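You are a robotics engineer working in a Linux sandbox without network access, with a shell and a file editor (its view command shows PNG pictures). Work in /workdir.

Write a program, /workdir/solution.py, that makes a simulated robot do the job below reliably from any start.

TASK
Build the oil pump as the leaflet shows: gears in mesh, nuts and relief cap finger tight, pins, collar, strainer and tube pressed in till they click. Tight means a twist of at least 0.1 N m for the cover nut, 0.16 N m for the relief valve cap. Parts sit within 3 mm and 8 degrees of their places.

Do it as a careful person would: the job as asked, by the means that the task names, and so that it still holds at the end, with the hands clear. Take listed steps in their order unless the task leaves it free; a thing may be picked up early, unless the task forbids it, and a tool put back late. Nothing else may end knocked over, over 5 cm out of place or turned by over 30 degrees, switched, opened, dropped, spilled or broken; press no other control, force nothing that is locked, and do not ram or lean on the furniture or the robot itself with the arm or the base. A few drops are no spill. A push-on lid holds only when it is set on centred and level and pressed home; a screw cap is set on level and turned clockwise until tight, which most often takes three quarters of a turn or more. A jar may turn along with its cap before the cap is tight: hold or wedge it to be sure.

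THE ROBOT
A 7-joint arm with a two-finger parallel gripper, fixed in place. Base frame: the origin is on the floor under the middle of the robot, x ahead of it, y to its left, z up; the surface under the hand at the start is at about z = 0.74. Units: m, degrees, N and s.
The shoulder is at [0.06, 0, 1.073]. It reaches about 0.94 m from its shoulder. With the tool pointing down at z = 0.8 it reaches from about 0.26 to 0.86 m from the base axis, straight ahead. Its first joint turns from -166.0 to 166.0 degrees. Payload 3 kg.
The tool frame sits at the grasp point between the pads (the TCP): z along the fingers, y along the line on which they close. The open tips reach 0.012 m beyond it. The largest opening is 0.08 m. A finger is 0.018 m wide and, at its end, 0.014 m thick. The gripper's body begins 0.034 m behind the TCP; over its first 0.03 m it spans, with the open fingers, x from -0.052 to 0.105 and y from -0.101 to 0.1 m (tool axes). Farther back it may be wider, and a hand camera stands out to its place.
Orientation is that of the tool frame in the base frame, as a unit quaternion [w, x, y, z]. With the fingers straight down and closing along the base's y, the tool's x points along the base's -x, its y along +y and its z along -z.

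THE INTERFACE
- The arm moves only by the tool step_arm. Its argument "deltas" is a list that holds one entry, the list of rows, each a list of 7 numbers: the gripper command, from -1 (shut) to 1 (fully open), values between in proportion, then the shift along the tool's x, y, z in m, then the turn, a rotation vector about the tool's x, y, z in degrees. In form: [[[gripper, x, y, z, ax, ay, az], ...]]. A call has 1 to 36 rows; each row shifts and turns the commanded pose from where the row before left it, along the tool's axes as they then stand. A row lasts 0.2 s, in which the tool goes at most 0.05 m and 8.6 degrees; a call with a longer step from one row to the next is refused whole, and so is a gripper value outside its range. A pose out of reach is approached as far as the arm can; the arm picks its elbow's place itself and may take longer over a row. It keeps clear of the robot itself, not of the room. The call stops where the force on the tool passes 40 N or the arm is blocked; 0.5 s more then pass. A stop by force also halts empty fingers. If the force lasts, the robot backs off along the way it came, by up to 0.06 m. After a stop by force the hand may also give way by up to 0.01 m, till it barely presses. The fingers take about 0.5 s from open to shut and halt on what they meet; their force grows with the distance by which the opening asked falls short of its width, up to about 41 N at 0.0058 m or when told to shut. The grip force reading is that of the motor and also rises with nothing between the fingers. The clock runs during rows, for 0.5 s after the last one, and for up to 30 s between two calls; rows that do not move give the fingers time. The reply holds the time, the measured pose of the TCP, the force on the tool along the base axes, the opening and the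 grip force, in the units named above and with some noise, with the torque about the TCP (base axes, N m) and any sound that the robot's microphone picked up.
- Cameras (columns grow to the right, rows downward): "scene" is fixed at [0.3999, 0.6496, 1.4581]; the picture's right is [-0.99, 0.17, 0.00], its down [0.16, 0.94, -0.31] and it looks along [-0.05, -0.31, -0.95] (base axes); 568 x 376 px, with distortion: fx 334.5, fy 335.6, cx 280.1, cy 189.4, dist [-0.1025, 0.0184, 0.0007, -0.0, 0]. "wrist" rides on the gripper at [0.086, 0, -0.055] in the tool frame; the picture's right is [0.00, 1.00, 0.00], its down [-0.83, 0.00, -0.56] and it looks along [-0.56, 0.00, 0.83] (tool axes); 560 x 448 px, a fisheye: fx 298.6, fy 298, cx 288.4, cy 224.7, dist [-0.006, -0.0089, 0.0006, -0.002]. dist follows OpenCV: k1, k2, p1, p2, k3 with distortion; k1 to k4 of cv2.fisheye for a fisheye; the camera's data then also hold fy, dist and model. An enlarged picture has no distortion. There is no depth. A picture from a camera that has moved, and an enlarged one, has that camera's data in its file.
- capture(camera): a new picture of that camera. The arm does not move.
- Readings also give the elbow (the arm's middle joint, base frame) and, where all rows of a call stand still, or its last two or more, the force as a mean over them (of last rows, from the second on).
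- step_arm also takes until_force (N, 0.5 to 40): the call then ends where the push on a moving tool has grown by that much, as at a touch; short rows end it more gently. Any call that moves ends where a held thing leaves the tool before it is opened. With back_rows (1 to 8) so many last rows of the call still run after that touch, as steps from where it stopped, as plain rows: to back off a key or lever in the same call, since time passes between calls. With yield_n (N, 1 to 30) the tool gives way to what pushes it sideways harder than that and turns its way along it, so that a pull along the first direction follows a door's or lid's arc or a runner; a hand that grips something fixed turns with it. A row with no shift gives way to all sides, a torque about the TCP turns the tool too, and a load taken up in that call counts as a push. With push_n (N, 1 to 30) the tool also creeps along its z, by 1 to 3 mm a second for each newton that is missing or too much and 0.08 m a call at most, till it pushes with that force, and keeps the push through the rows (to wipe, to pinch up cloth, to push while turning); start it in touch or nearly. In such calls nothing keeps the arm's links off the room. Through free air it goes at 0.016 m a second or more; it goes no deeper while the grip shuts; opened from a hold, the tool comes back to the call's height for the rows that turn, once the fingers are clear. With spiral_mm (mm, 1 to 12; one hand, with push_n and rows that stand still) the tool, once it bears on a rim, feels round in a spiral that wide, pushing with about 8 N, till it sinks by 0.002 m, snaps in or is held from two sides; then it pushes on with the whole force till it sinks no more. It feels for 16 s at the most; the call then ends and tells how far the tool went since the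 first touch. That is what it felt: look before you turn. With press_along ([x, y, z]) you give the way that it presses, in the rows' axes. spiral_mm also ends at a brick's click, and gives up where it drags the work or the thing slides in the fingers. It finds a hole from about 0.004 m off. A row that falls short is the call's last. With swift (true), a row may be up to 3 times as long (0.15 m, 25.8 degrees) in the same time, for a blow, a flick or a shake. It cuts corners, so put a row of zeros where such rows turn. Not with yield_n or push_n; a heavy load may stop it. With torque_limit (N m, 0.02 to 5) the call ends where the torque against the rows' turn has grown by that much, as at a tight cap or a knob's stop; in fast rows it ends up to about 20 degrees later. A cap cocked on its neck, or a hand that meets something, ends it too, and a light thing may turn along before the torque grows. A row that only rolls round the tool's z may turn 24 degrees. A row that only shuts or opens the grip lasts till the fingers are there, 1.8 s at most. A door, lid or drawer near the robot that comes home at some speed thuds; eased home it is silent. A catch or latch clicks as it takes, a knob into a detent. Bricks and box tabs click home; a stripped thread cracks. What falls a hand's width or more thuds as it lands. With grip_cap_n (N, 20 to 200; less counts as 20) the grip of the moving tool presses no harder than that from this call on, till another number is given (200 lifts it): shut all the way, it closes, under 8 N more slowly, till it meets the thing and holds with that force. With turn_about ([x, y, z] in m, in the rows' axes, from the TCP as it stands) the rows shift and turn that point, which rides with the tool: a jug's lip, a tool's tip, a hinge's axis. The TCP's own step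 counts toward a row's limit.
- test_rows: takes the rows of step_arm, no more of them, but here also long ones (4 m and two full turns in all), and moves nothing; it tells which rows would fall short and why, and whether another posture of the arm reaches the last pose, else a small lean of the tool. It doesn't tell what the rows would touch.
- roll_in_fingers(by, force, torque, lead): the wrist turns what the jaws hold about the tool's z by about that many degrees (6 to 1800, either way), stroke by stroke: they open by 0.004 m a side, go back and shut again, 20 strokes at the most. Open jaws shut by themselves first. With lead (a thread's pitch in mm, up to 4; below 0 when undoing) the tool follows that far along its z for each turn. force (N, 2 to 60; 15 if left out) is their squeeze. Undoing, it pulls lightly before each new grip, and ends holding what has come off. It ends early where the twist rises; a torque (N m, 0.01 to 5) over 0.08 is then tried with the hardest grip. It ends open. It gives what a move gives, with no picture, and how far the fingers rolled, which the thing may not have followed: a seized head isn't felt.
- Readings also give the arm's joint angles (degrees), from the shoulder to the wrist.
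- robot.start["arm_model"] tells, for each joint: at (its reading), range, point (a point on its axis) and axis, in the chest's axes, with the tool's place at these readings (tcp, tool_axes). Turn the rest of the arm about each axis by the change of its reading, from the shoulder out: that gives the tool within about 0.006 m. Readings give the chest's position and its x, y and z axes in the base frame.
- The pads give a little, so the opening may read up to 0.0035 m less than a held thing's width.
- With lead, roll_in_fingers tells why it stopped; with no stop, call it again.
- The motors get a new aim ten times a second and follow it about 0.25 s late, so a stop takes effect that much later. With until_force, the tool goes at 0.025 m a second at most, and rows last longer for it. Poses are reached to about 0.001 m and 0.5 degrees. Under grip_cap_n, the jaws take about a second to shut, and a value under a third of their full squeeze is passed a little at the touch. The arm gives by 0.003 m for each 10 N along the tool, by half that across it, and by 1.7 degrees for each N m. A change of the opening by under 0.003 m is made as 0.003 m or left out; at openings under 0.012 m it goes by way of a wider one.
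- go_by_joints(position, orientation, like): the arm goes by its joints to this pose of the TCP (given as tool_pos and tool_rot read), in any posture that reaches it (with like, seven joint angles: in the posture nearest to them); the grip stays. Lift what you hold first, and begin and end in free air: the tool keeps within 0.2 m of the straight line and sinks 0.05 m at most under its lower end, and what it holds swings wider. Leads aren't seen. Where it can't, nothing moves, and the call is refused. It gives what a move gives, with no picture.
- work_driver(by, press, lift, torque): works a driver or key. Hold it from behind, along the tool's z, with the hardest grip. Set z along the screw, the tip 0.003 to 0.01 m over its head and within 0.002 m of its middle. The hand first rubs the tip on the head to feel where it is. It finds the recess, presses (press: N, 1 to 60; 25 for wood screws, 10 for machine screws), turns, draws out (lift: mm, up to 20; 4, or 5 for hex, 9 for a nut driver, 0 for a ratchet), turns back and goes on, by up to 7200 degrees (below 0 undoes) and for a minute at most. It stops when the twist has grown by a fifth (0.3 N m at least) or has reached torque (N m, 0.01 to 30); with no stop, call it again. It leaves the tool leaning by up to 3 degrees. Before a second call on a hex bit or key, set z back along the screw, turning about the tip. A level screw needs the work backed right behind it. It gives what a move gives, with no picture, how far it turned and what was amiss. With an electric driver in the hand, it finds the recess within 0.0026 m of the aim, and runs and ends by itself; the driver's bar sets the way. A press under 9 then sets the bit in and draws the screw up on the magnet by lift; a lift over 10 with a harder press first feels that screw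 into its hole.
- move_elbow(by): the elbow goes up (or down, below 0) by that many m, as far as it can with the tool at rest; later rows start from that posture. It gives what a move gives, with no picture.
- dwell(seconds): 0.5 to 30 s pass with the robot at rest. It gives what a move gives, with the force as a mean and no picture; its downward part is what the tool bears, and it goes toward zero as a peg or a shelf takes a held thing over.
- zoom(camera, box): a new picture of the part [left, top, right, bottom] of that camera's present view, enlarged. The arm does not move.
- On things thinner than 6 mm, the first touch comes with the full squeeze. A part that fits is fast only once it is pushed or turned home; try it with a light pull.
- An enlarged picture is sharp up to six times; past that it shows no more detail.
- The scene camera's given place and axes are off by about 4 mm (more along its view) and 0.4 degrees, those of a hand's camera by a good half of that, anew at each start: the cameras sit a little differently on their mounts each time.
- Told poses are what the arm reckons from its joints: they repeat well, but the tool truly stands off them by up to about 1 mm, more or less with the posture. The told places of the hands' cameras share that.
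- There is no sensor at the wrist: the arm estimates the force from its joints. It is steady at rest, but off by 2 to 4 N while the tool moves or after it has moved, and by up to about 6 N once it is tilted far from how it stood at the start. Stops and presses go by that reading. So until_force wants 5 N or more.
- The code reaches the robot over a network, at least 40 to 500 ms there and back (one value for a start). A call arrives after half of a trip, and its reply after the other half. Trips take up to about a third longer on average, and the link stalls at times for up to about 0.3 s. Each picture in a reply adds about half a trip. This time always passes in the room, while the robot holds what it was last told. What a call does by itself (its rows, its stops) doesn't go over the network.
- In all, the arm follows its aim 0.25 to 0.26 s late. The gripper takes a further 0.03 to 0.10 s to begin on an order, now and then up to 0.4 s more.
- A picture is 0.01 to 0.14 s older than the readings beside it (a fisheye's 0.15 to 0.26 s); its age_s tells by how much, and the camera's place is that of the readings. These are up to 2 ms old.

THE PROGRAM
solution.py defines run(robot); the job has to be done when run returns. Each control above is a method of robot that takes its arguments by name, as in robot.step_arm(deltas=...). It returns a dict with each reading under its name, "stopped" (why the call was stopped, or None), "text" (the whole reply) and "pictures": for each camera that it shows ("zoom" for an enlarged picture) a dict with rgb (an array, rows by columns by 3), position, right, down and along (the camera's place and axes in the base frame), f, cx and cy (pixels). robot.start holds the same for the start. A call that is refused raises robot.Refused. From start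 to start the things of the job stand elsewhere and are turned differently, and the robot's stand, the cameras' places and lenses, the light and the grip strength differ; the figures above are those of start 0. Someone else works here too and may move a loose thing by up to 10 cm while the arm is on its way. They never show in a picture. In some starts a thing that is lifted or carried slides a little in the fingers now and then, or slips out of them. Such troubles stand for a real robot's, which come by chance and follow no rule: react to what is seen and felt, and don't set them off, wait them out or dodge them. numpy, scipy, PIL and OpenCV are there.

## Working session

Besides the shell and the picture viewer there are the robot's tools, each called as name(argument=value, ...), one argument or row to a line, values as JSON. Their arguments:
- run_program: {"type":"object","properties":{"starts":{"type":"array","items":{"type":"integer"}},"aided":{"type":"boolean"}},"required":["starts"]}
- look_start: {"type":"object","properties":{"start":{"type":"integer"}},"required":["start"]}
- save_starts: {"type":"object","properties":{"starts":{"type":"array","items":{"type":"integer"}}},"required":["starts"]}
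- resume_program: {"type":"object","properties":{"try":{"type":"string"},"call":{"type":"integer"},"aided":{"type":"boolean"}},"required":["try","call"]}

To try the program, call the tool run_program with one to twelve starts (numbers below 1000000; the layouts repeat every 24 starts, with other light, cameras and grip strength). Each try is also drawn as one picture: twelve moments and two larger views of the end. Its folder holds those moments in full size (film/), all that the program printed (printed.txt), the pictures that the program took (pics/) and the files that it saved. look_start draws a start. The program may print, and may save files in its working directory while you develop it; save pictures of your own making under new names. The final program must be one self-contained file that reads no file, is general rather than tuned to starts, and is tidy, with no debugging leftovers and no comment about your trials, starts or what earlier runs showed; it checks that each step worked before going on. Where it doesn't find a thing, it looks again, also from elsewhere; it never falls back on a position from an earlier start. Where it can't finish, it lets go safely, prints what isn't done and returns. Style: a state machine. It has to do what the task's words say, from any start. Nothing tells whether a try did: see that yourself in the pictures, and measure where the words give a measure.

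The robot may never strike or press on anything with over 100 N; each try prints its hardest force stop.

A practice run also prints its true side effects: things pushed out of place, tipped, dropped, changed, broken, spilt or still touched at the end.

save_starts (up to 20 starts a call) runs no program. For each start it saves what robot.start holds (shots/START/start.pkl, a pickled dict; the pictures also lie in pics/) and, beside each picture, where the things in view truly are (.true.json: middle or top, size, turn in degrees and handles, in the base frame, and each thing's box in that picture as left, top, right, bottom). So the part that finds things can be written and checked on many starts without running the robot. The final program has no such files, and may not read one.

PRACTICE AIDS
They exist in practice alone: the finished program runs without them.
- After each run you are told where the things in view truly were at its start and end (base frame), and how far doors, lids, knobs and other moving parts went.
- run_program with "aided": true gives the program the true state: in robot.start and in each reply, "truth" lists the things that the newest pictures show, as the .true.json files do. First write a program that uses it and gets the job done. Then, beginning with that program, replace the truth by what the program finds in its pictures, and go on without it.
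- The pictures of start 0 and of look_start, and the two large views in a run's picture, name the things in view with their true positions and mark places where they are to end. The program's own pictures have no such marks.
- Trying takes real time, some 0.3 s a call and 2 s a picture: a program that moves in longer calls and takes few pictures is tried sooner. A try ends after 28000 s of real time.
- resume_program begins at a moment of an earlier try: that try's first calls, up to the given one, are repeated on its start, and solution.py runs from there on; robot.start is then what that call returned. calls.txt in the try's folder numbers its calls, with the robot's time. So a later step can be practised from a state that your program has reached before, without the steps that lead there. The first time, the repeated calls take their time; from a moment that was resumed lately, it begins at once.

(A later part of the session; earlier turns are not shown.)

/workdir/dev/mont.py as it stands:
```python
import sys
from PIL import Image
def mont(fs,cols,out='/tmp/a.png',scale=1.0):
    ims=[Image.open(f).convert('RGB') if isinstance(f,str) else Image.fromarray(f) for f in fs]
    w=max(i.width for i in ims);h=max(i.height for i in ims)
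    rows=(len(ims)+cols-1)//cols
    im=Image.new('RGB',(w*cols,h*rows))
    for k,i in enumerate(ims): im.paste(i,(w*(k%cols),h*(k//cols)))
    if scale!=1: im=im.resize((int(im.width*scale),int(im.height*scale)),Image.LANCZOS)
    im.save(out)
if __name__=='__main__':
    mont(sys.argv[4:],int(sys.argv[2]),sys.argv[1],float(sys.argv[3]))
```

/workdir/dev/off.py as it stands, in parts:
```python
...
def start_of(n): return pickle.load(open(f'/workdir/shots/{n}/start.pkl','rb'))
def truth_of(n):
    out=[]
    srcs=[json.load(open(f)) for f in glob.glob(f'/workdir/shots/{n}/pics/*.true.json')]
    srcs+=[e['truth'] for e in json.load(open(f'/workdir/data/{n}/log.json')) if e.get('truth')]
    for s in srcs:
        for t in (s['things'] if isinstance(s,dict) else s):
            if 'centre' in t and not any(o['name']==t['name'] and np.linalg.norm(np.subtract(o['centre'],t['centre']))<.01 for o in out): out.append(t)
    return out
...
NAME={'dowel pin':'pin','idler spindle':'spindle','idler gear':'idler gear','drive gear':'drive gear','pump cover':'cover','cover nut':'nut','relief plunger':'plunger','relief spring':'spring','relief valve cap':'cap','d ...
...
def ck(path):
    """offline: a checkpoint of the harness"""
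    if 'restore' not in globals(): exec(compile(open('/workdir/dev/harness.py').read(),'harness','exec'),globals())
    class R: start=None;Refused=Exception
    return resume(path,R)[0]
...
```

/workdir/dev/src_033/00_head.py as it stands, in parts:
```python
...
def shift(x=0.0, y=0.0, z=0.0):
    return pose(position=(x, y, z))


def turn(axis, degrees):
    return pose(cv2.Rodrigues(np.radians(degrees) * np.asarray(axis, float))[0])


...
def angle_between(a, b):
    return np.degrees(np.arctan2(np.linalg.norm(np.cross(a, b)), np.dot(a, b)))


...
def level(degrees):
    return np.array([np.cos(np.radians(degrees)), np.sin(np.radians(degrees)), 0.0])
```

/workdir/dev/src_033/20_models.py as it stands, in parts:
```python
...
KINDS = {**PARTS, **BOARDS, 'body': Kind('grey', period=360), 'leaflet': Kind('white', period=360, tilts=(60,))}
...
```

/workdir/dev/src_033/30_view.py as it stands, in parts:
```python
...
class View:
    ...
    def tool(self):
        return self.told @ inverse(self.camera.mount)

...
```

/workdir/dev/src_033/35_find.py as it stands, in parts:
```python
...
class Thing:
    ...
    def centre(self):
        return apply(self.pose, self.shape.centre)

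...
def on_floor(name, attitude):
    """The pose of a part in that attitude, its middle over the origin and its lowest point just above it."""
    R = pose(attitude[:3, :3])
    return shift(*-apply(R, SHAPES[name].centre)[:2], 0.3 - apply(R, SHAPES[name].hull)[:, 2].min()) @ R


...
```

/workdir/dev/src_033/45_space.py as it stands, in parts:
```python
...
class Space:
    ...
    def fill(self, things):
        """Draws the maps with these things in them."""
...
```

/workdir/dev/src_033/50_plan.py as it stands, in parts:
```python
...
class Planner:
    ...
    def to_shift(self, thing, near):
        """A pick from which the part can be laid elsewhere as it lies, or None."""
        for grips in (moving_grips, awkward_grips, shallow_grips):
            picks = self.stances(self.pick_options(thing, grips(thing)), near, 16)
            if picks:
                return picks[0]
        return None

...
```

View /tmp/a.png

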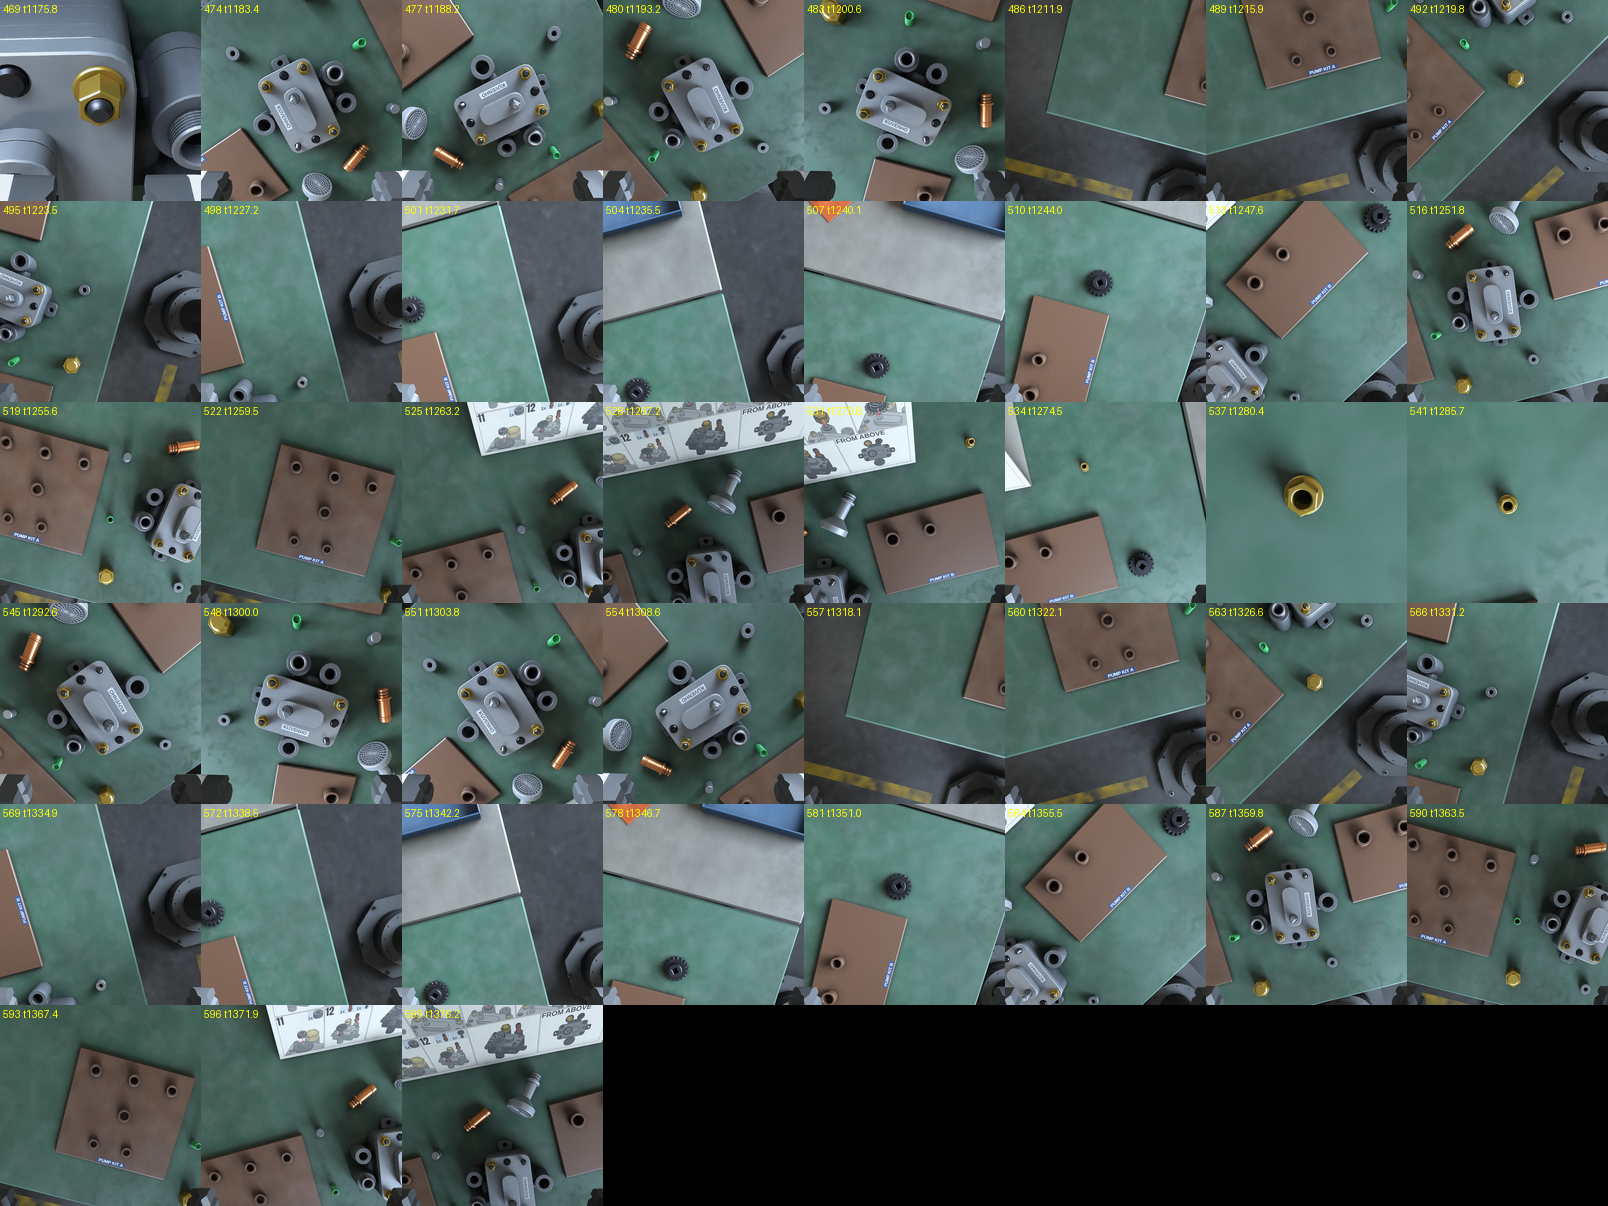

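View /tmp/b.png

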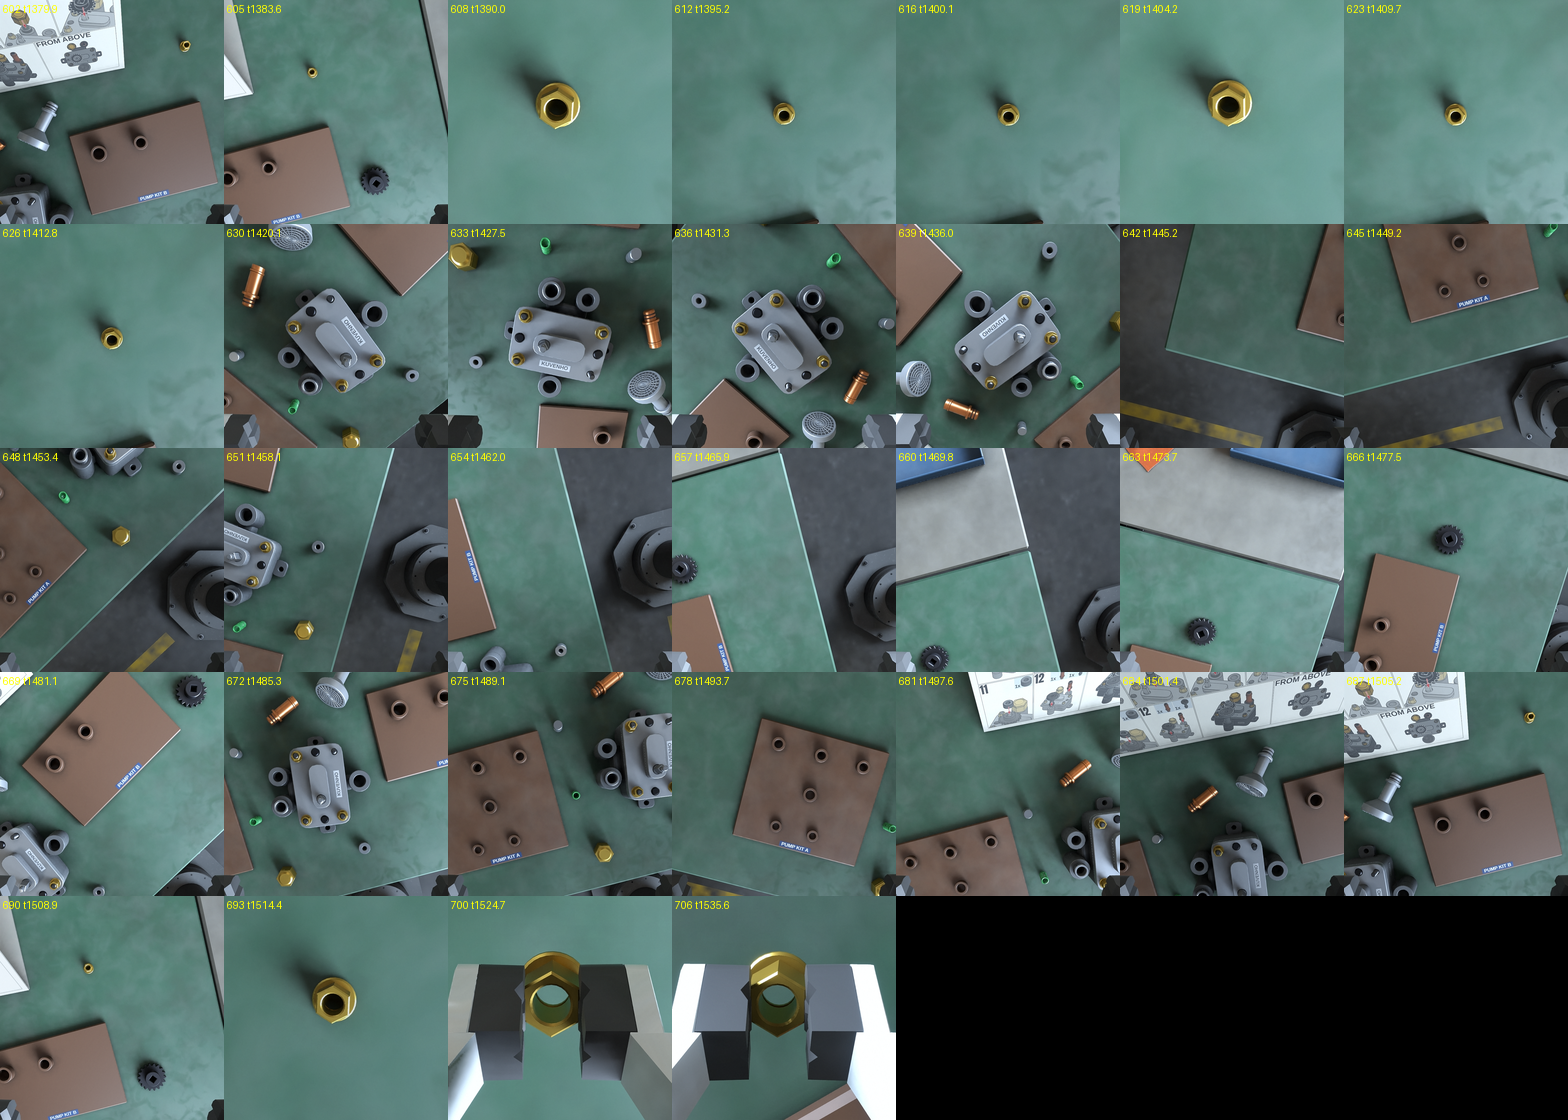

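```bash
cd /workdir; cat dev/src/50_plan.py; cat dev/off.py | head -70; cat dev/t_rest.py
```

```text
# ---------------------------------------------------------------- planning

@dataclass
class Band:
    """A stretch of a part, along its axis, that the pads can close on, and the directions in which they can."""
    bottom: float
    top: float
    width: float
    period: float = 0       # the directions come that many degrees apart; any will do if 0
    phase: float = 0
    least_lean: float = 0   # it serves only while the part leans that much or more


# The first band of each part is the one by which it is fitted.
BANDS = {
    'pin': [Band(0, 22, 11.8)],
    'spindle': [Band(0, 50, 14)],
    'idler gear': [Band(0, 25, 45.8, 36, 18)],
    'drive gear': [Band(45, 70, 14), Band(10, 35, 45.8, 36, 18)],
    'cover': [Band(12, 25.4, 27.9, 180, 90), Band(12, 25.4, 68.4, 180, least_lean=12)],
    'nut': [Band(2.5, 12, 13, 60), Band(0, 9, 18, least_lean=45)],
    'plunger': [Band(0, 22, 16)],
    'spring': [Band(0, 29.4, 13.8)],
    'cap': [Band(3, 21, 30, 60), Band(3, 21, 34, 60, 30, least_lean=45)],
    'sprocket': [Band(7, 17, 28), Band(0, 6, 53.4), Band(0, 12, 53.4, least_lean=135)],
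    'collar': [Band(0, 12, 22)],
    'tube': [Band(22, 60, 19)],
    'strainer': [Band(68, 82, 56), Band(27, 47, 20)],
}
# For parts that lie: where their end faces are, and how far above the axis the pads take them.
ENDS = {'pin': (0, 22, 0), 'spindle': (0, 50, 0), 'idler gear': (0, 25, 12), 'drive gear': (10, 35, 19),
        'nut': (0.5, 12, 0), 'plunger': (0, 22, 0), 'spring': (0.5, 29.4, 0), 'cap': (0, 24, 8), 'collar': (0, 12, 2),
        'tube': (0, 60, 0)}
TILTS = (0, 12, 19, 25, 31, -12, -24, -34, -44)


@dataclass
class Stance:
    """A pose of the tool with joint angles that reach it."""
    tool: np.ndarray
    joints: np.ndarray
    cost: float
    hold: 'Hold' = None


@dataclass
class Hold:
    """A part in the fingers: its pose in the tool's frame, its width there and an opening that clears it."""
    name: str
    pose: np.ndarray
    width: float
    clear: float

    @property
    def load(self):
        return apply(self.pose, SHAPES[self.name].hull[::5])


def raised(T, height):
    return shift(z=height) @ T


def lean_of(T):
    return angle_between(T[:3, 2], Z)


def frames(thing):
    """The thing's pose, and the one with its ends changed over where they are alike."""
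    flipped = thing.pose @ about(thing.shape.centre, turn(X, 180))
    return [thing.pose, flipped] if KINDS[thing.name].reversible else [thing.pose]


def upright(thing):
    return min(frames(thing), key=lean_of)


def tipping_angle(shape):
    foot = shape.corners[shape.corners[:, 2] < shape.low[2] + 0.2]
    return np.degrees(np.arctan2(np.abs(foot[:, :2]).max(0).min(), shape.weight_point[2]))


def tool_at(point, closing, tilt):
    """The tool with its pads' middle at the point, closing along that direction and tilted about it."""
    x = unit(np.cross(closing, -Z))
    return pose(np.column_stack([x, closing, np.cross(x, closing)]), point) @ turn(Y, -tilt) @ shift(z=-PAD_MIDDLE)


def pad_reach(tilt):
    """How far below their middle the tilted pads end."""
    return 9.2 * np.abs(level(tilt)).sum()


def closings(T, band):
    directions = [T[:3, :3] @ level(yaw) for yaw in np.arange(0, 360, band.period or 15) + band.phase]
    slope = max(0.27, min(abs(direction[2]) for direction in directions))
    return [direction for direction in directions if abs(direction[2]) <= slope]


def fitting_grips(thing, bite):
    """Tool poses from straight above, with bite mm of the part between the pads: (tool, width, how far it may rise)."""
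    T, band = upright(thing), BANDS[thing.name][0]
    if lean_of(T) < 6:
        for closing in closings(T, band):
            point = apply(T, [0, 0, band.top - bite + pad_reach(0)])
            yield tool_at(point, level(heading(closing)), 0), band.width, min(bite - 7, 4)


def moving_grips(thing):
    """Tool poses in which the part can be carried, however it lies: (tool, width, how far it may rise)."""
    T = upright(thing)
    lean = lean_of(T)
    bands = [band for band in BANDS[thing.name] if lean >= band.least_lean]
    if abs(lean - 90) > 45:
        for band, tilt in itertools.product(bands, TILTS):
            bite, sign = min(band.top - band.bottom, 15), np.sign(90 - lean)
            point = apply(T, [0, 0, (band.top if sign > 0 else band.bottom) + sign * (pad_reach(tilt) - bite)])
            for closing in closings(T, band):
                yield tool_at(point, closing, tilt), band.width, bite - 6 - abs(tilt) / 20
        return
    across = unit(np.cross(Z, T[:3, 2]))
    for tilt, side in itertools.product(TILTS, (1, -1)):
        give = pad_reach(tilt) - 3 - min(abs(tilt), 24) / 16
        for band in bands:
            inset = min(4, (band.top - band.bottom) / 2)
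            for height in np.linspace(band.bottom + inset, band.top - inset, int((band.top - band.bottom) // 10) + 1):
                yield tool_at(apply(T, [0, 0, height]), side * across, tilt), band.width, give
        if thing.name in ENDS and abs(lean - 90) < 22:
            bottom, top, above = ENDS[thing.name]
            for aside in (0, 5, -5):
                point = apply(T, [0, 0, (bottom + top) / 2]) + above * np.cross(T[:3, 2], across) + aside * across
                yield tool_at(point, side * T[:3, 2], tilt), top - bottom, give


def awkward_grips(thing):
    """The same grips with the tool rolled to one side, or turned so that the closing pads have to turn the part."""
    for tool, width, give in moving_grips(thing):
        middle = apply(tool, [0, 0, PAD_MIDDLE])
        for roll in (-24, -16, -8, 8, 16, 24):
            yield about(middle, turn(level(heading(tool[:3, 1]) + 90), roll)) @ tool, width, give
        if abs(lean_of(thing.pose) - 90) < 45:
            for skew in (-24, -12, 12, 24):
                yield about(middle, turn(Z, skew)) @ tool, width + abs(skew) / 5, give


def shallow_grips(thing):
    """All of these grips, even where the pads get no more than the part's top."""
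    for tool, width, give in itertools.chain(moving_grips(thing), awkward_grips(thing)):
        yield tool, width, give + 3


def fouls(thing, tool, width, opening):
    """Whether the part itself is in the way of the hand, or of the pads as they close."""
    x, y, z = apply(inverse(tool) @ thing.pose, thing.shape.hull).T
    pads = (np.abs(x) < 9.5) & (z < 12) & (z > -7) & (np.abs(y) > width / 2 + 2)
    fingers = (np.abs(x) < 12) & (z <= -7) & (np.abs(y) > width / 2 + 8) & (np.abs(y) < opening / 2 + 30)
    palm = z < np.interp(x, (-60, -56, -28, -25, 25, 28, 66, 70), (-200, -45, -45, -32, -32, -55, -55, -40))
    return (pads | fingers | palm).any()


def righted(hold, overturned=False):
    """The attitude nearest upright in which the hand can let the part go, and how far over the bench at the most.

    None if the part would fall back. Only a squat or overturned part is let go short of the bench. An overturned one
    that can't be stood up at once is laid on its side, head first, so that it doesn't tip on over its head.
    """
    if KINDS[hold.name].reversible and hold.pose[:3, 2] @ (X - Z) < 0:
        hold.pose = hold.pose @ about(SHAPES[hold.name].centre, turn(X, 180))
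    axis, tipping = unit(np.cross(hold.pose[2, :3], -Z)), tipping_angle(SHAPES[hold.name])
    if overturned:
        side = max(tilt for tilt in KINDS[hold.name].tilts if tilt < 135)
        tries = [*itertools.product([14], np.arange(0, tipping - 2, 2)),
                 *itertools.product([6, 12], side + np.arange(4, 20, 2))]
    else:
        tries = itertools.product([0, 6] if tipping > 45 else [0], np.arange(0, 0.55 * tipping, 2))
    for gap, lean in tries:
        tool = on_floor(hold.name, turn(axis, lean)) @ inverse(hold.pose)
        sunk = max(3 - apply(tool, HAND)[:, 2].min(), 1 - apply(tool, finger_points(hold.width + 6))[:, 2].min())
        if sunk < gap:
            return turn(axis, lean), gap + 0.5
    return None


class Planner:
    """Chooses grips, places and ways that keep the robot clear of all it knows of."""

    def __init__(self, space):
        self.space, self.kinematics = space, space.kinematics
        self.failed = []    # tool poses of picks and moves that came to nothing

    def failures(self, tool):
        """How often the tool has failed about there, with its fingers turned about that way."""
        return sum(np.hypot(*(T - tool)[:2, 3]) < 10 and abs(T[:3, 1] @ tool[:3, 1]) > 0.95 for T in self.failed)

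    def stances(self, options, near, most):
        """Stances, the cheapest first, for the best of the options (cost, tool, hold) that the arm reaches."""
        found = []
        options = [(cost + 0.5 * self.failures(tool), tool, hold) for cost, tool, hold in options
                   if self.kinematics.within_reach(tool)]
        for tried, (cost, tool, hold) in enumerate(sorted(options, key=lambda option: option[0])):
            if tried >= (most if found else 4 * most):
                break
            for q in self.kinematics.postures(tool):
                above = self.kinematics.solve(raised(tool, 125), q, 0)
                if above is not None and self.space.link_depth(q) < 0:
                    strain = max(self.kinematics.strain(q), self.kinematics.strain(above))
                    if strain < 0.9:
                        found.append(Stance(tool, q, cost + 1.5 * strain + np.abs(q - near).max() / 300, hold))
        return sorted(found, key=lambda stance: stance.cost)

    def pick_options(self, thing, grips):
        """Those of the grips that there is room for, as (cost, tool, hold)."""
        options = []
        for tool, width, give in grips:
            if not self.kinematics.within_reach(tool):
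                continue
            for gap, penalty in ((14, 0), (9, 0.3), (5, 1.0)):
                opening = min(width + gap, 80)
                rise = max(self.space.rise(tool, width, opening), 0)
                while rise <= give and fouls(thing, raised(tool, rise), width, opening):
                    rise += 1.5
                if rise <= give:
                    tool = raised(tool, rise)
                    crowded = self.space.depth(apply(tool, finger_points(opening)), WIDE) > 0
                    askew = angle_between(tool[:3, 2], -Z) / 60 + 3 * abs(tool[2, 1])
                    askew += np.hypot(*(tool[:3, 3] - apply(thing.pose, thing.shape.weight_point))[:2]) / 100
                    hold = Hold(thing.name, inverse(tool) @ upright(thing), width, opening)
                    options.append((penalty + 0.3 * crowded + rise / 15 + askew, tool, hold))
                    break
        return options

    def places(self, hold, goals, near, spare):
        """Stances for bringing the held part to one of the goals (cost, pose), or to within spare mm above it."""
        options = []
        for cost, goal in goals:
            tool = goal @ inverse(hold.pose)
            if self.kinematics.within_reach(tool):
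                rise = max(self.space.rise(tool, hold.width + 6), 0)
                if rise <= spare:
                    options.append((cost + rise / 12, raised(tool, rise), hold))
        return self.stances(options, near, 10)

    def free_spots(self, around):
        """Bare places on the mat that the arm reaches with ease, the handiest first."""
        ground = self.space.ground
        ticks = np.arange(-600, 601, 25)
        spots = np.array([[*(around[:2] + offset), ground.table] for offset in itertools.product(ticks, ticks)])
        reach = np.linalg.norm((spots - self.kinematics.shoulder)[:, :2], axis=1)
        spots = spots[(ground.margin(spots) > 60) & (reach > 400) & (reach < 720)]
        rim = np.array([r * level(angle) for r in (5, 15) for angle in range(0, 360, 30)])
        spots = spots[(self.space.top(spots[:, None] + rim, LOOSE) == ground.table).all(1)]
        wide = np.array([r * level(angle) for r in (50, 90, 130) for angle in range(0, 360, 20)])
        clutter = np.clip(self.space.top(spots[:, None] + wide, LOOSE) - ground.table - 8, 0, 50).mean(1)
        spots = spots[np.argsort(np.linalg.norm(spots - around, axis=1) + 40 * clutter)]
        apart = []
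        for spot in spots:
            if all(np.linalg.norm(spot - other) > 55 for other in apart) and len(apart) < 16:
                apart.append(spot)
        return apart

    def set_downs(self, hold, attitude, gap, spots, near):
        """Stances for setting the held part down within gap mm, turned any way about the vertical from the attitude."""
        attitude, hull, ground = on_floor(hold.name, attitude), SHAPES[hold.name].hull[::3], self.space.ground

        def has_room(goal):
            points = apply(goal, hull)
            return self.space.top(points, WIDE).max() == ground.table and ground.margin(points).min() > 15

        for first in range(0, len(spots), 2):
            goals = [(0.1 * k, shift(*spot) @ turn(Z, yaw) @ attitude)
                     for k, spot in enumerate(spots[first:first + 2]) for yaw in range(0, 360, 20)]
            stances = self.places(hold, [(cost, goal) for cost, goal in goals if has_room(goal)], near, gap)
            if stances:
                return stances
        return []

    def to_fit(self, thing, seat, goals, near):
        """A pick from which the part can go straight to its seat, or None."""
        for pick in self.stances(self.pick_options(thing, fitting_grips(thing, seat.bite)), near, 12)[:6]:
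            if self.places(pick.hold, goals, pick.joints, seat.spare):
                return pick
        return None

    def to_stand(self, thing, near):
        """A pick from which the part can be set down nearer upright, on a free spot; or None."""
        overturned = lean_of(upright(thing)) > 135
        options = []
        for cost, tool, hold in self.pick_options(thing, moving_grips(thing)):
            release = righted(hold, overturned)
            if release:
                attitude, gap = release
                options.append((cost + lean_of(attitude) / min(tipping_angle(thing.shape), 30) + gap / 3, tool, hold))
        spots = self.free_spots(thing.centre) if options else []
        for pick in self.stances(options, near, 16)[:4]:
            if self.set_downs(pick.hold, *righted(pick.hold, overturned), spots, pick.joints):
                return pick
        return None

    def to_shift(self, thing, near):
        """A pick from which the part can be laid elsewhere as it lies, or None."""
        for grips in (moving_grips, awkward_grips, shallow_grips):
            picks = self.stances(self.pick_options(thing, grips(thing)), near, 16)
            if picks:
                return picks[0]
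        return None

    def lay_down(self, hold, attitude, spots, near):
        """A stance for laying the held part where it can be stood up from, or None."""
        fallback = None
        for first in range(0, len(spots), 2):
            for stance in self.set_downs(hold, attitude, 4, spots[first:first + 2], near)[:4]:
                fallback = fallback or stance
                if self.to_stand(self.space.ground.lower(Thing(hold.name, stance.tool @ hold.pose)), stance.joints):
                    return stance
        return fallback

    def way(self, start, end, opening, load):
        """Joint angles to pass on a clear way by the joints, arched by the shoulder as far as need be; or None."""
        shoulder = np.eye(7)[1]
        routes = [[start, end]]
        for lift in (5, 10, 17, 26, 38):
            routes += [[start, (start + end) / 2 - lift * shoulder, end],
                       [start, start - lift * shoulder, end - lift * shoulder, end]]
        for route in routes:
            stops = []
            for a, b in zip(route, route[1:]):
                leg = self.leg(a, b, opening, load)
                if leg is None:
                    break
                stops += leg
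            else:
                return stops
        return None

    def leg(self, start, end, opening, load):
        """Stops that cut a move by the joints into nearly straight pieces; None if it isn't clear."""
        count = int(np.abs(end - start).max() // 24 + 1) * 6
        path = start + np.linspace(0, 1, count + 1)[:, None] * (end - start)
        tools = [self.kinematics.forward(q)[0] for q in path]
        if (any(self.space.travel_rise(tool, opening, load) > 10 for tool in tools)
                or any(self.space.link_depth(q) > 0 for q in path[::2]) or end[1] < self.kinematics.limits[1, 0] + 5):
            return None
        places = np.array([tool[:3, 3] for tool in tools])
        for pieces in (1, 2, 3, 6):
            ends = np.arange(pieces + 1) * count // pieces
            if all(straight_enough(places[a:b + 1]) for a, b in zip(ends, ends[1:])):
                return list(path[ends[1:]])
        return None


def straight_enough(places):
    chord = places[0] + np.linspace(0, 1, len(places))[:, None] * (places[-1] - places[0])
    return np.linalg.norm(places - chord, axis=1).max() < 150 and places[:, 2].min() > places[[0, -1], 2].min() - 30
"""offline: everything of the solution + loaders"""
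import os;os.environ['OPENBLAS_NUM_THREADS']='1'
import sys,glob,json,pickle,time
import numpy as np
np.set_printoptions(precision=2,suppress=True,linewidth=170)
sys.path.insert(0,'/workdir/dev')
from mont import mont
for _f in sorted(glob.glob('/workdir/dev/src/*.py')): exec(compile(open(_f).read(),_f,'exec'))
_view_init=View.__init__
def _keep_rgb(self,picture,*a,**k): _view_init(self,picture,*a,**k);self.rgb=picture['rgb']
if not hasattr(View,'keeps'): View.__init__=_keep_rgb;View.keeps=True
def load_views(d,camera=None):
    L=json.load(open(d+'/log.json'));cam=camera or Camera(np.array(L[0]['mount']));V=[]
    for e in L:
        p={k:(np.array(v) if isinstance(v,list) else v) for k,v in e['pic'].items()}
        p['rgb']=cv2.imread(d+'/'+e['file'])[:,:,::-1].copy()
        v=View(p,cam,e['opening']);v.e=e;v.name=e['name'];V.append(v)
    return cam,V
def start_of(n): return pickle.load(open(f'/workdir/shots/{n}/start.pkl','rb'))
def truth_of(n):
    out=[]
    srcs=[json.load(open(f)) for f in glob.glob(f'/workdir/shots/{n}/pics/*.true.json')]
    srcs+=[e['truth'] for e in json.load(open(f'/workdir/data/{n}/log.json')) if e.get('truth')]
    for s in srcs:
        for t in (s['things'] if isinstance(s,dict) else s):
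            if 'centre' in t and not any(o['name']==t['name'] and np.linalg.norm(np.subtract(o['centre'],t['centre']))<.01 for o in out): out.append(t)
    return out
def draw(shape,T,view,occ=(),im=None,k=1.0,col=(255,0,0)):
    if im is None: im=cv2.resize(view.rgb,None,fx=k,fy=k,interpolation=cv2.INTER_CUBIC)
    e=find_edges(shape,T,view,0.6,occ,most=4000)
    if e is None: return im
    for u,o in zip(view.project(apply(T,e.points)),e.outline):
        u=(u+.5)*k-.5
        cv2.circle(im,(int(round(u[0]*8)),int(round(u[1]*8))),5,col if o else (255,255,0),-1,cv2.LINE_AA,3)
    return im
def sheet(path,ims,cols):
    h=max(i.shape[0] for i in ims);w=max(i.shape[1] for i in ims);rows=-(-len(ims)//cols)
    out=np.zeros((rows*h,cols*w,3),np.uint8)
    for k,i in enumerate(ims): out[k//cols*h:k//cols*h+i.shape[0],k%cols*w:k%cols*w+i.shape[1]]=i
    cv2.imwrite(path,out[:,:,::-1])
NAME={'dowel pin':'pin','idler spindle':'spindle','idler gear':'idler gear','drive gear':'drive gear','pump cover':'cover','cover nut':'nut','relief plunger':'plunger','relief spring':'spring','relief valve cap':'cap','drive sprocket':'sprocket','retaining collar':'collar','outlet tube':'tube','pickup strainer':'strainer'}
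ALL=['pin']*2+['nut']*4+[n for n in PARTS if n not in('pin','nut')]
def scene(n):
    cam,V=load_views(f'/workdir/data/{n}');cam.mount[:3,3]=(85.8,0,-55)
    cam.correction,table,known=pickle.load(open('/workdir/data/large.pkl','rb'))[n]
    g=Ground(table,V[:2]);known=[Thing(*k) for k in known];g.lay(known[1:]);known[0]=climb(known[0],[Evidence(v,[],g) for v in V if v.name in('over','tile')])
    return cam,V,g,known
def crop(thing,view,size=150,others=()):
    c=view.project(thing.centre);r=max(thing.shape.radius*1.35,18)*view.scale(thing.centre);k=size/(2*r)
    im=cv2.warpAffine(view.rgb,np.array([[k,0,-k*(c[0]-r)],[0,k,-k*(c[1]-r)]]),(size,size),flags=cv2.INTER_CUBIC)
    im=np.clip(im*(150/np.percentile(im,90)),0,255).astype(np.uint8)
    for t in (thing,*others):
        e=find_edges(t.shape,t.pose,view,0.6,most=160)
        if e:
            for u in view.project(apply(t.pose,e.points)): cv2.circle(im,tuple(np.round((u-c+r)*k*8).astype(int).tolist()),4,(255,0,0),-1,cv2.LINE_AA,3)
    cv2.putText(im,f'{thing.name[:6]} {thing.quality:.2f}',(2,10),0,.38,(255,255,0));return im
def ck(path):
    """offline: a checkpoint of the harness"""
    if 'restore' not in globals(): exec(compile(open('/workdir/dev/harness.py').read(),'harness','exec'),globals())
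    class R: start=None;Refused=Exception
    return resume(path,R)[0]
def run_views(d,camera=None):
    out={}
    for l in open(d+'/views.jsonl'):
        e=json.loads(l);T=np.array(e['told']);cam=camera or Camera(np.array(e['mount']),np.array(e['corr']),np.array(e['mat']))
        out[e['n']]=(lambda e=e,T=T,cam=cam:View(dict(right=T[:3,0],down=T[:3,1],along=T[:3,2],position=T[:3,3]/1000,f=e['f'],cx=e['c'][0],cy=e['c'][1],rgb=cv2.imread(f"{d}/v{e['n']:04d}.jpg")[:,:,::-1].copy()),cam,e['opening']))
    return out
"""every part in every resting attitude: is there a plan to stand it up?"""
exec(open('/workdir/dev/off.py').read())
job=ck('/workdir/runs/030_start120/ck_0968_s9.pkl');p=job.place;pl=p.planner;p.space.fill(p.furniture+p.pump)
from scipy.spatial import ConvexHull
def rests(name):
    sh=SHAPES[name];H=ConvexHull(sh.corners);w=sh.weight_point;out=[]
    for eq in H.equations:
        n=eq[:3];d=-(eq[3]+n@w);foot=w+d*n
        if (H.equations[:,:3]@foot+H.equations[:,3]).max()<1e-3:
            tilt=angle_between(-n,Z)
            if KINDS[name].reversible and tilt>91: continue
            if not any(abs(tilt-t)<3 for t,_ in out): out.append((tilt,swing(n,-Z)))
    return sorted(out,key=lambda o:o[0])
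for name in sys.argv[1:] or PARTS:
    for tilt,R in rests(name):
        if tilt<3: continue
        res=[]
        for yaw in (0,60,130,200,280):
            t=Thing(name,shift(590,110,p.ground.table)@on_floor(name,turn(Z,yaw)@R));over=lean_of(upright(t))>135
            s=pl.to_stand(t,p.arm.joints)
            if s:
                r=righted(s.hold,over);a=r[0] if isinstance(r,tuple) else r
                res.append(f"U w{s.hold.width:.0f} t{angle_between(s.tool[:3,2],-Z):.0f} l{lean_of(a):.0f}"+(f" d{r[1]:.0f}" if isinstance(r,tuple) else ''))
            else:
                s=pl.to_shift(t,p.arm.joints);res.append(f'shift w{s.hold.width:.0f}' if s else 'NONE')
        print(f'{name:10} tilt {tilt:3.0f} tip {tipping_angle(SHAPES[name]):.0f}',' | '.join(res),flush=True)
```

```bash
cd /workdir; cat dev/src/45_space.py dev/src/25_seats.py
```

```text
# ---------------------------------------------------------------- free space

def box_points(x0, x1, y0, y1, z0, z1, spacing):
    """Points on the faces of a box."""
    ticks = [np.linspace(a, b, int(np.ceil((b - a) / spacing)) + 1) for a, b in ((x0, x1), (y0, y1), (z0, z1))]
    grid = np.stack(np.meshgrid(*ticks), -1).reshape(-1, 3)
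    return grid[np.any((grid == grid.min(0)) | (grid == grid.max(0)), axis=1)]


def tube_points(radius, z0, z1, spacing):
    ring = radius * circle_points(np.arange(0, 360, np.degrees(spacing / radius)))
    return np.vstack([np.c_[ring, np.full(len(ring), z)] for z in np.arange(z0, z1 + 1, spacing)])


PAD_MIDDLE = 2.8  # along the tool's z
FINGER = np.vstack([box_points(-9, 9, 0, 14.5, -6.2, 12, 3), box_points(-10, 10, 9, 22, -14, -6, 3.4),
                    box_points(-11, 11, 11, 28, -36, -14, 4.4)])
HAND = np.vstack([box_points(-23, 23, -101, 101, -60, -35, 9), box_points(-32, 32, -101, 101, -104, -60, 11),
                  box_points(-53, -26, -16, 16, -90, -48, 9), box_points(32, 88, -15, 15, -85, -60, 10),
                  apply(shift(86, 0, -55) @ turn(Y, -34), box_points(-12, 12, -15, 15, -24, 1, 9)),
                  tube_points(46, -160, -100, 12), tube_points(58, -260, -164, 16)])
BALL = unit(np.array([d for d in itertools.product((-1, 0, 1), (-1, 0, 1), (-1, 0)) if any(d)], float))
TIGHT, WIDE, LOOSE = 2, 8, 25  # sideways gaps to keep: for fingers, for the hand, and on the way


def finger_points(opening):
    one = FINGER + [0, opening / 2, 0]
    return np.vstack([one, one * [1, -1, 1]])


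class Space:
    """Height maps of the bench with all that is on it, widened by each gap.

    unknown is the height that has to be allowed for things not yet found.
    """

    def __init__(self, ground, kinematics, unknown=0):
        self.ground, self.kinematics = ground, kinematics
        self.corner = ground.outline.min(0) - 200
        self.bare = np.full(np.ceil(np.ptp(ground.outline, axis=0) + 400).astype(int)[::-1], 150, np.uint8)
        middle = ground.outline.mean(0)
        known = ground.outline + 70 * unit(ground.outline - middle)
        front = np.argsort(np.linalg.norm(known, axis=1))[:2]
        across = unit(known[front].mean(0) - middle)
        known = cv2.convexHull(np.vstack([known, known[front] + 900 * across]).astype(np.float32))
        cv2.fillConvexPoly(self.bare, np.round(known - self.corner).astype(np.int32), unknown)
        self.patches, self.things, self.maps = {}, None, {}

    def fill(self, things):
        """Draws the maps with these things in them."""
        if things == self.things:
            return
        self.things = list(things)
        self.maps = {gap: self.bare.copy() for gap in (TIGHT, WIDE, LOOSE)}
        for thing in things:
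            key = (thing.name, thing.pose.round(1).tobytes())
            if key not in self.patches:
                low, heights = height_patch(thing, [*self.corner, self.ground.table], LOOSE + 4)
                self.patches[key] = {gap: (low, grown(heights, gap)) for gap in self.maps}
            for gap, chart in self.maps.items():
                stamp(chart, *self.patches[key][gap])

    def top(self, points, gap):
        cells = np.clip((points[..., :2] - self.corner + 0.5).astype(int), 0, np.array(self.bare.shape[::-1]) - 1)
        return self.ground.table + self.maps[gap][cells[..., 1], cells[..., 0]]

    def depth(self, points, gap):
        """How far the points would have to rise to be clear; below 0 if they are."""
        return float(np.max(self.top(points, gap) - points[:, 2]))

    def rise(self, tool, *openings):
        """How far the hand would have to rise from that pose to work there with these openings."""
        fingers = apply(tool, np.vstack([finger_points(opening) for opening in openings]))
        return max(self.depth(fingers, TIGHT) + 1, self.depth(apply(tool, HAND), WIDE) + 3)

    def link_depth(self, joints):
        _, points, axes = self.kinematics.forward(joints)
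        elbow, wrist = points[3], points[4]
        centres = [elbow + s * (wrist - elbow) for s in (0, 0.25, 0.5, 0.75, 1)]
        centres += [centre + side * axes[5] for centre in centres[3:] for side in (-65, 65)]
        return self.depth((np.array(centres)[:, None] + 58 * BALL).reshape(-1, 3), LOOSE) + 8

    def travel_rise(self, tool, opening, load):
        """How far the hand, with the load's points (tool frame), would have to rise to be free to travel."""
        points = np.vstack([finger_points(opening)[::7], HAND[::3], load])
        return self.depth(apply(tool, points), LOOSE) + 25


@dataclass
class Thread:
    pitch: float
    torque: float   # in N m, with a margin over what counts as tight
    grip: float     # height of the TCP over the part's foot while it is turned


@dataclass
class Seat:
    """A step of the leaflet: the part, and where and how it goes in. Heights are its origin's in the body's frame."""
    name: str
    at: tuple
    home: float
    entry: float    # where it first meets its hole or its stud
    held_to: float  # how far down it has to be brought, at the least, before the hand may let go
    bite: float     # how much of it the pads take
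    clicks: bool = False
    thread: Thread = None
    hidden: bool = False

    @property
    def spare(self):
        return self.held_to - self.home

    @property
    def drops_in(self):
        return not (self.clicks or self.thread)

    @property
    def highest(self):
        """The greatest measured height at which the part counts as home."""
        return self.home + (4 if KINDS[self.name].ragged else 2)


SEATS = [
    *[Seat('pin', at, 34, FACE, 38, 10, clicks=True) for at in DOWELS],
    Seat('spindle', IDLER, 6, FLOOR, 10, 12, clicks=True),
    Seat('idler gear', IDLER, FLOOR, 56, 34, 9),
    Seat('drive gear', DRIVE, 7.7, 33, 10, 21),
    Seat('cover', (0, 0), 43.8, 98, 45, 11),
    *[Seat('nut', at, 53.8, STUD_TOP, 60.5, 9, thread=Thread(1.25, 0.15, 15)) for at in STUDS],
    Seat('plunger', RELIEF, 14, NECK_TOP, 50, 10, hidden=True),
    Seat('spring', RELIEF, 36, NECK_TOP, 48, 11),
    Seat('cap', RELIEF, 48, 66, 53.3, 14, thread=Thread(1.5, 0.25, 21)),
    Seat('sprocket', DRIVE, 71.2, 98, 74, 9.5),
    Seat('collar', DRIVE, 88, 98, 90, 9, clicks=True),
    Seat('tube', OUTLET, 28, FACE, 31, 18, clicks=True),
    Seat('strainer', INLET, 28, FACE, 31, 14, clicks=True),
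]
```

```bash
cd /workdir; cat > dev/t_far.py <<'EOF'
"""far parts: is there a plan to pick them?"""
exec(open('/workdir/dev/off.py').read())
job=ck('/workdir/runs/030_start120/ck_0968_s9.pkl');p=job.place;pl=p.planner;p.space.fill([]);sh=p.kinematics.shoulder
p.space.bare[:]=0;p.space.things=None;p.space.fill([])
for name in sys.argv[1:]:
  for tilt in KINDS[name].tilts:
    for r in (840,860,880,900,920,940):
        res=[];t0=time.time()
        for yaw in range(0,180,15) if tilt else range(0,60,5):
            t=Thing(name,on_floor(name,turn(Z,yaw)@turn(X,tilt)));c=sh*[1,1,0]+r*level(29);t.pose=shift(c[0]-t.centre[0],c[1]-t.centre[1],p.ground.table)@t.pose
            s=pl.to_shift(t,p.arm.joints);res.append(f'{angle_between(s.tool[:3,2],-Z):3.0f}' if s else '  -')
        print(f'{name:10} tilt {tilt:3.0f} r {r}',' '.join(res),f'{(time.time()-t0)/12:.1f}s',flush=True)
EOF
cd /tmp; python3 /workdir/dev/t_far.py nut; cd /workdir; python3 - <<'EOF'
import re,glob,json,numpy as np
# farthest parts in starts seen so far
for n in range(12):
    exec(open('/workdir/dev/off.py').read()) if n==0 else None
    T=truth_of(n);sh=np.array(start_of(n)['arm_model']['point'][1])+np.array(start_of(n)['chest position'])
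    print(n,sh.round(3),sorted([(round(1000*np.hypot(*(np.array(t['centre'])-sh)[:2])),NAME[t['name']]) for t in T if t['name'] in NAME])[-3:])
EOF
```

```text
nut        tilt   0 r 840  25  25  25  25  31  31  25  25  25  25  25  25 0.0s
nut        tilt   0 r 860  31  31  31  31  31  44  31  31  31  31  31  31 0.0s
nut        tilt   0 r 880  44  44  44  45  45  45  44  44  44  44  44  44 0.0s
nut        tilt   0 r 900   -   -   -   -   -   -   -   -   -   -   -   - 0.0s
nut        tilt   0 r 920   -   -   -   -   -   -   -   -   -   -   -   - 0.0s
nut        tilt   0 r 940   -   -   -   -   -   -   -   -   -   -   -   - 0.0s
nut        tilt 100 r 840  16  16  19  25  44  31  25  25  19  25  25  44 0.1s
nut        tilt 100 r 860  31  31  31  31  31  44  31  31  31  31  44  44 0.1s
nut        tilt 100 r 880  44  44  31  32  44  44  44  44  44  44  44  45 0.1s
nut        tilt 100 r 900   -   -   -   -   -   -   -   -   -   -   -   - 0.1s
nut        tilt 100 r 920   -   -   -   -   -   -   -   -   -   -   -   - 0.1s
nut        tilt 100 r 940   -   -   -   -   -   -   -   -   -   -   -   - 0.1s
nut        tilt 180 r 840  19  25  25  25  25  25  25  25  25  25  25  25 0.1s
nut        tilt 180 r 860  31  31  31  31  31  31  31  31  31  31  31  31 0.1s
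nut        tilt 180 r 880  44  44  44  44  44  44  44  44  44  44  44  44 0.1s
nut        tilt 180 r 900   -   -   -   -   -   -   -   -   -   -   -   - 0.2s
nut        tilt 180 r 920   -   -   -   -   -   -   -   -   -   -   -   - 0.2s
nut        tilt 180 r 940   -   -   -   -   -   -   -   -   -   -   -   - 0.2s
0 [ 0.06 -0.    1.07] [(767, 'nut'), (789, 'drive gear'), (798, 'pin')]
1 [0.06 0.   1.07] [(750, 'nut'), (817, 'pin'), (847, 'drive gear')]
2 [0.06 0.   1.07] [(800, 'drive gear'), (828, 'plunger'), (863, 'sprocket')]
3 [0.06 0.   1.07] [(777, 'drive gear'), (840, 'nut'), (853, 'sprocket')]
4 [ 0.06 -0.    1.07] [(704, 'nut'), (780, 'spring'), (781, 'pin')]
5 [0.06 0.   1.07] [(808, 'plunger'), (812, 'spindle'), (840, 'pin')]
6 [ 0.06 -0.    1.07] [(701, 'spring'), (844, 'spindle'), (845, 'idler gear')]
7 [ 0.06 -0.    1.07] [(708, 'nut'), (758, 'idler gear'), (786, 'pin')]
8 [ 0.06 -0.    1.07] [(775, 'pin'), (809, 'drive gear'), (843, 'idler gear')]
9 [0.06 0.   1.07] [(761, 'nut'), (766, 'sprocket'), (833, 'idler gear')]
10 [ 0.06 -0.    1.07] [(766, 'idler gear'), (811, 'cap'), (816, 'drive gear')]
11 [ 0.06 -0.    1.07] [(832, 'drive gear'), (840, 'nut'), (855, 'spindle')]
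```

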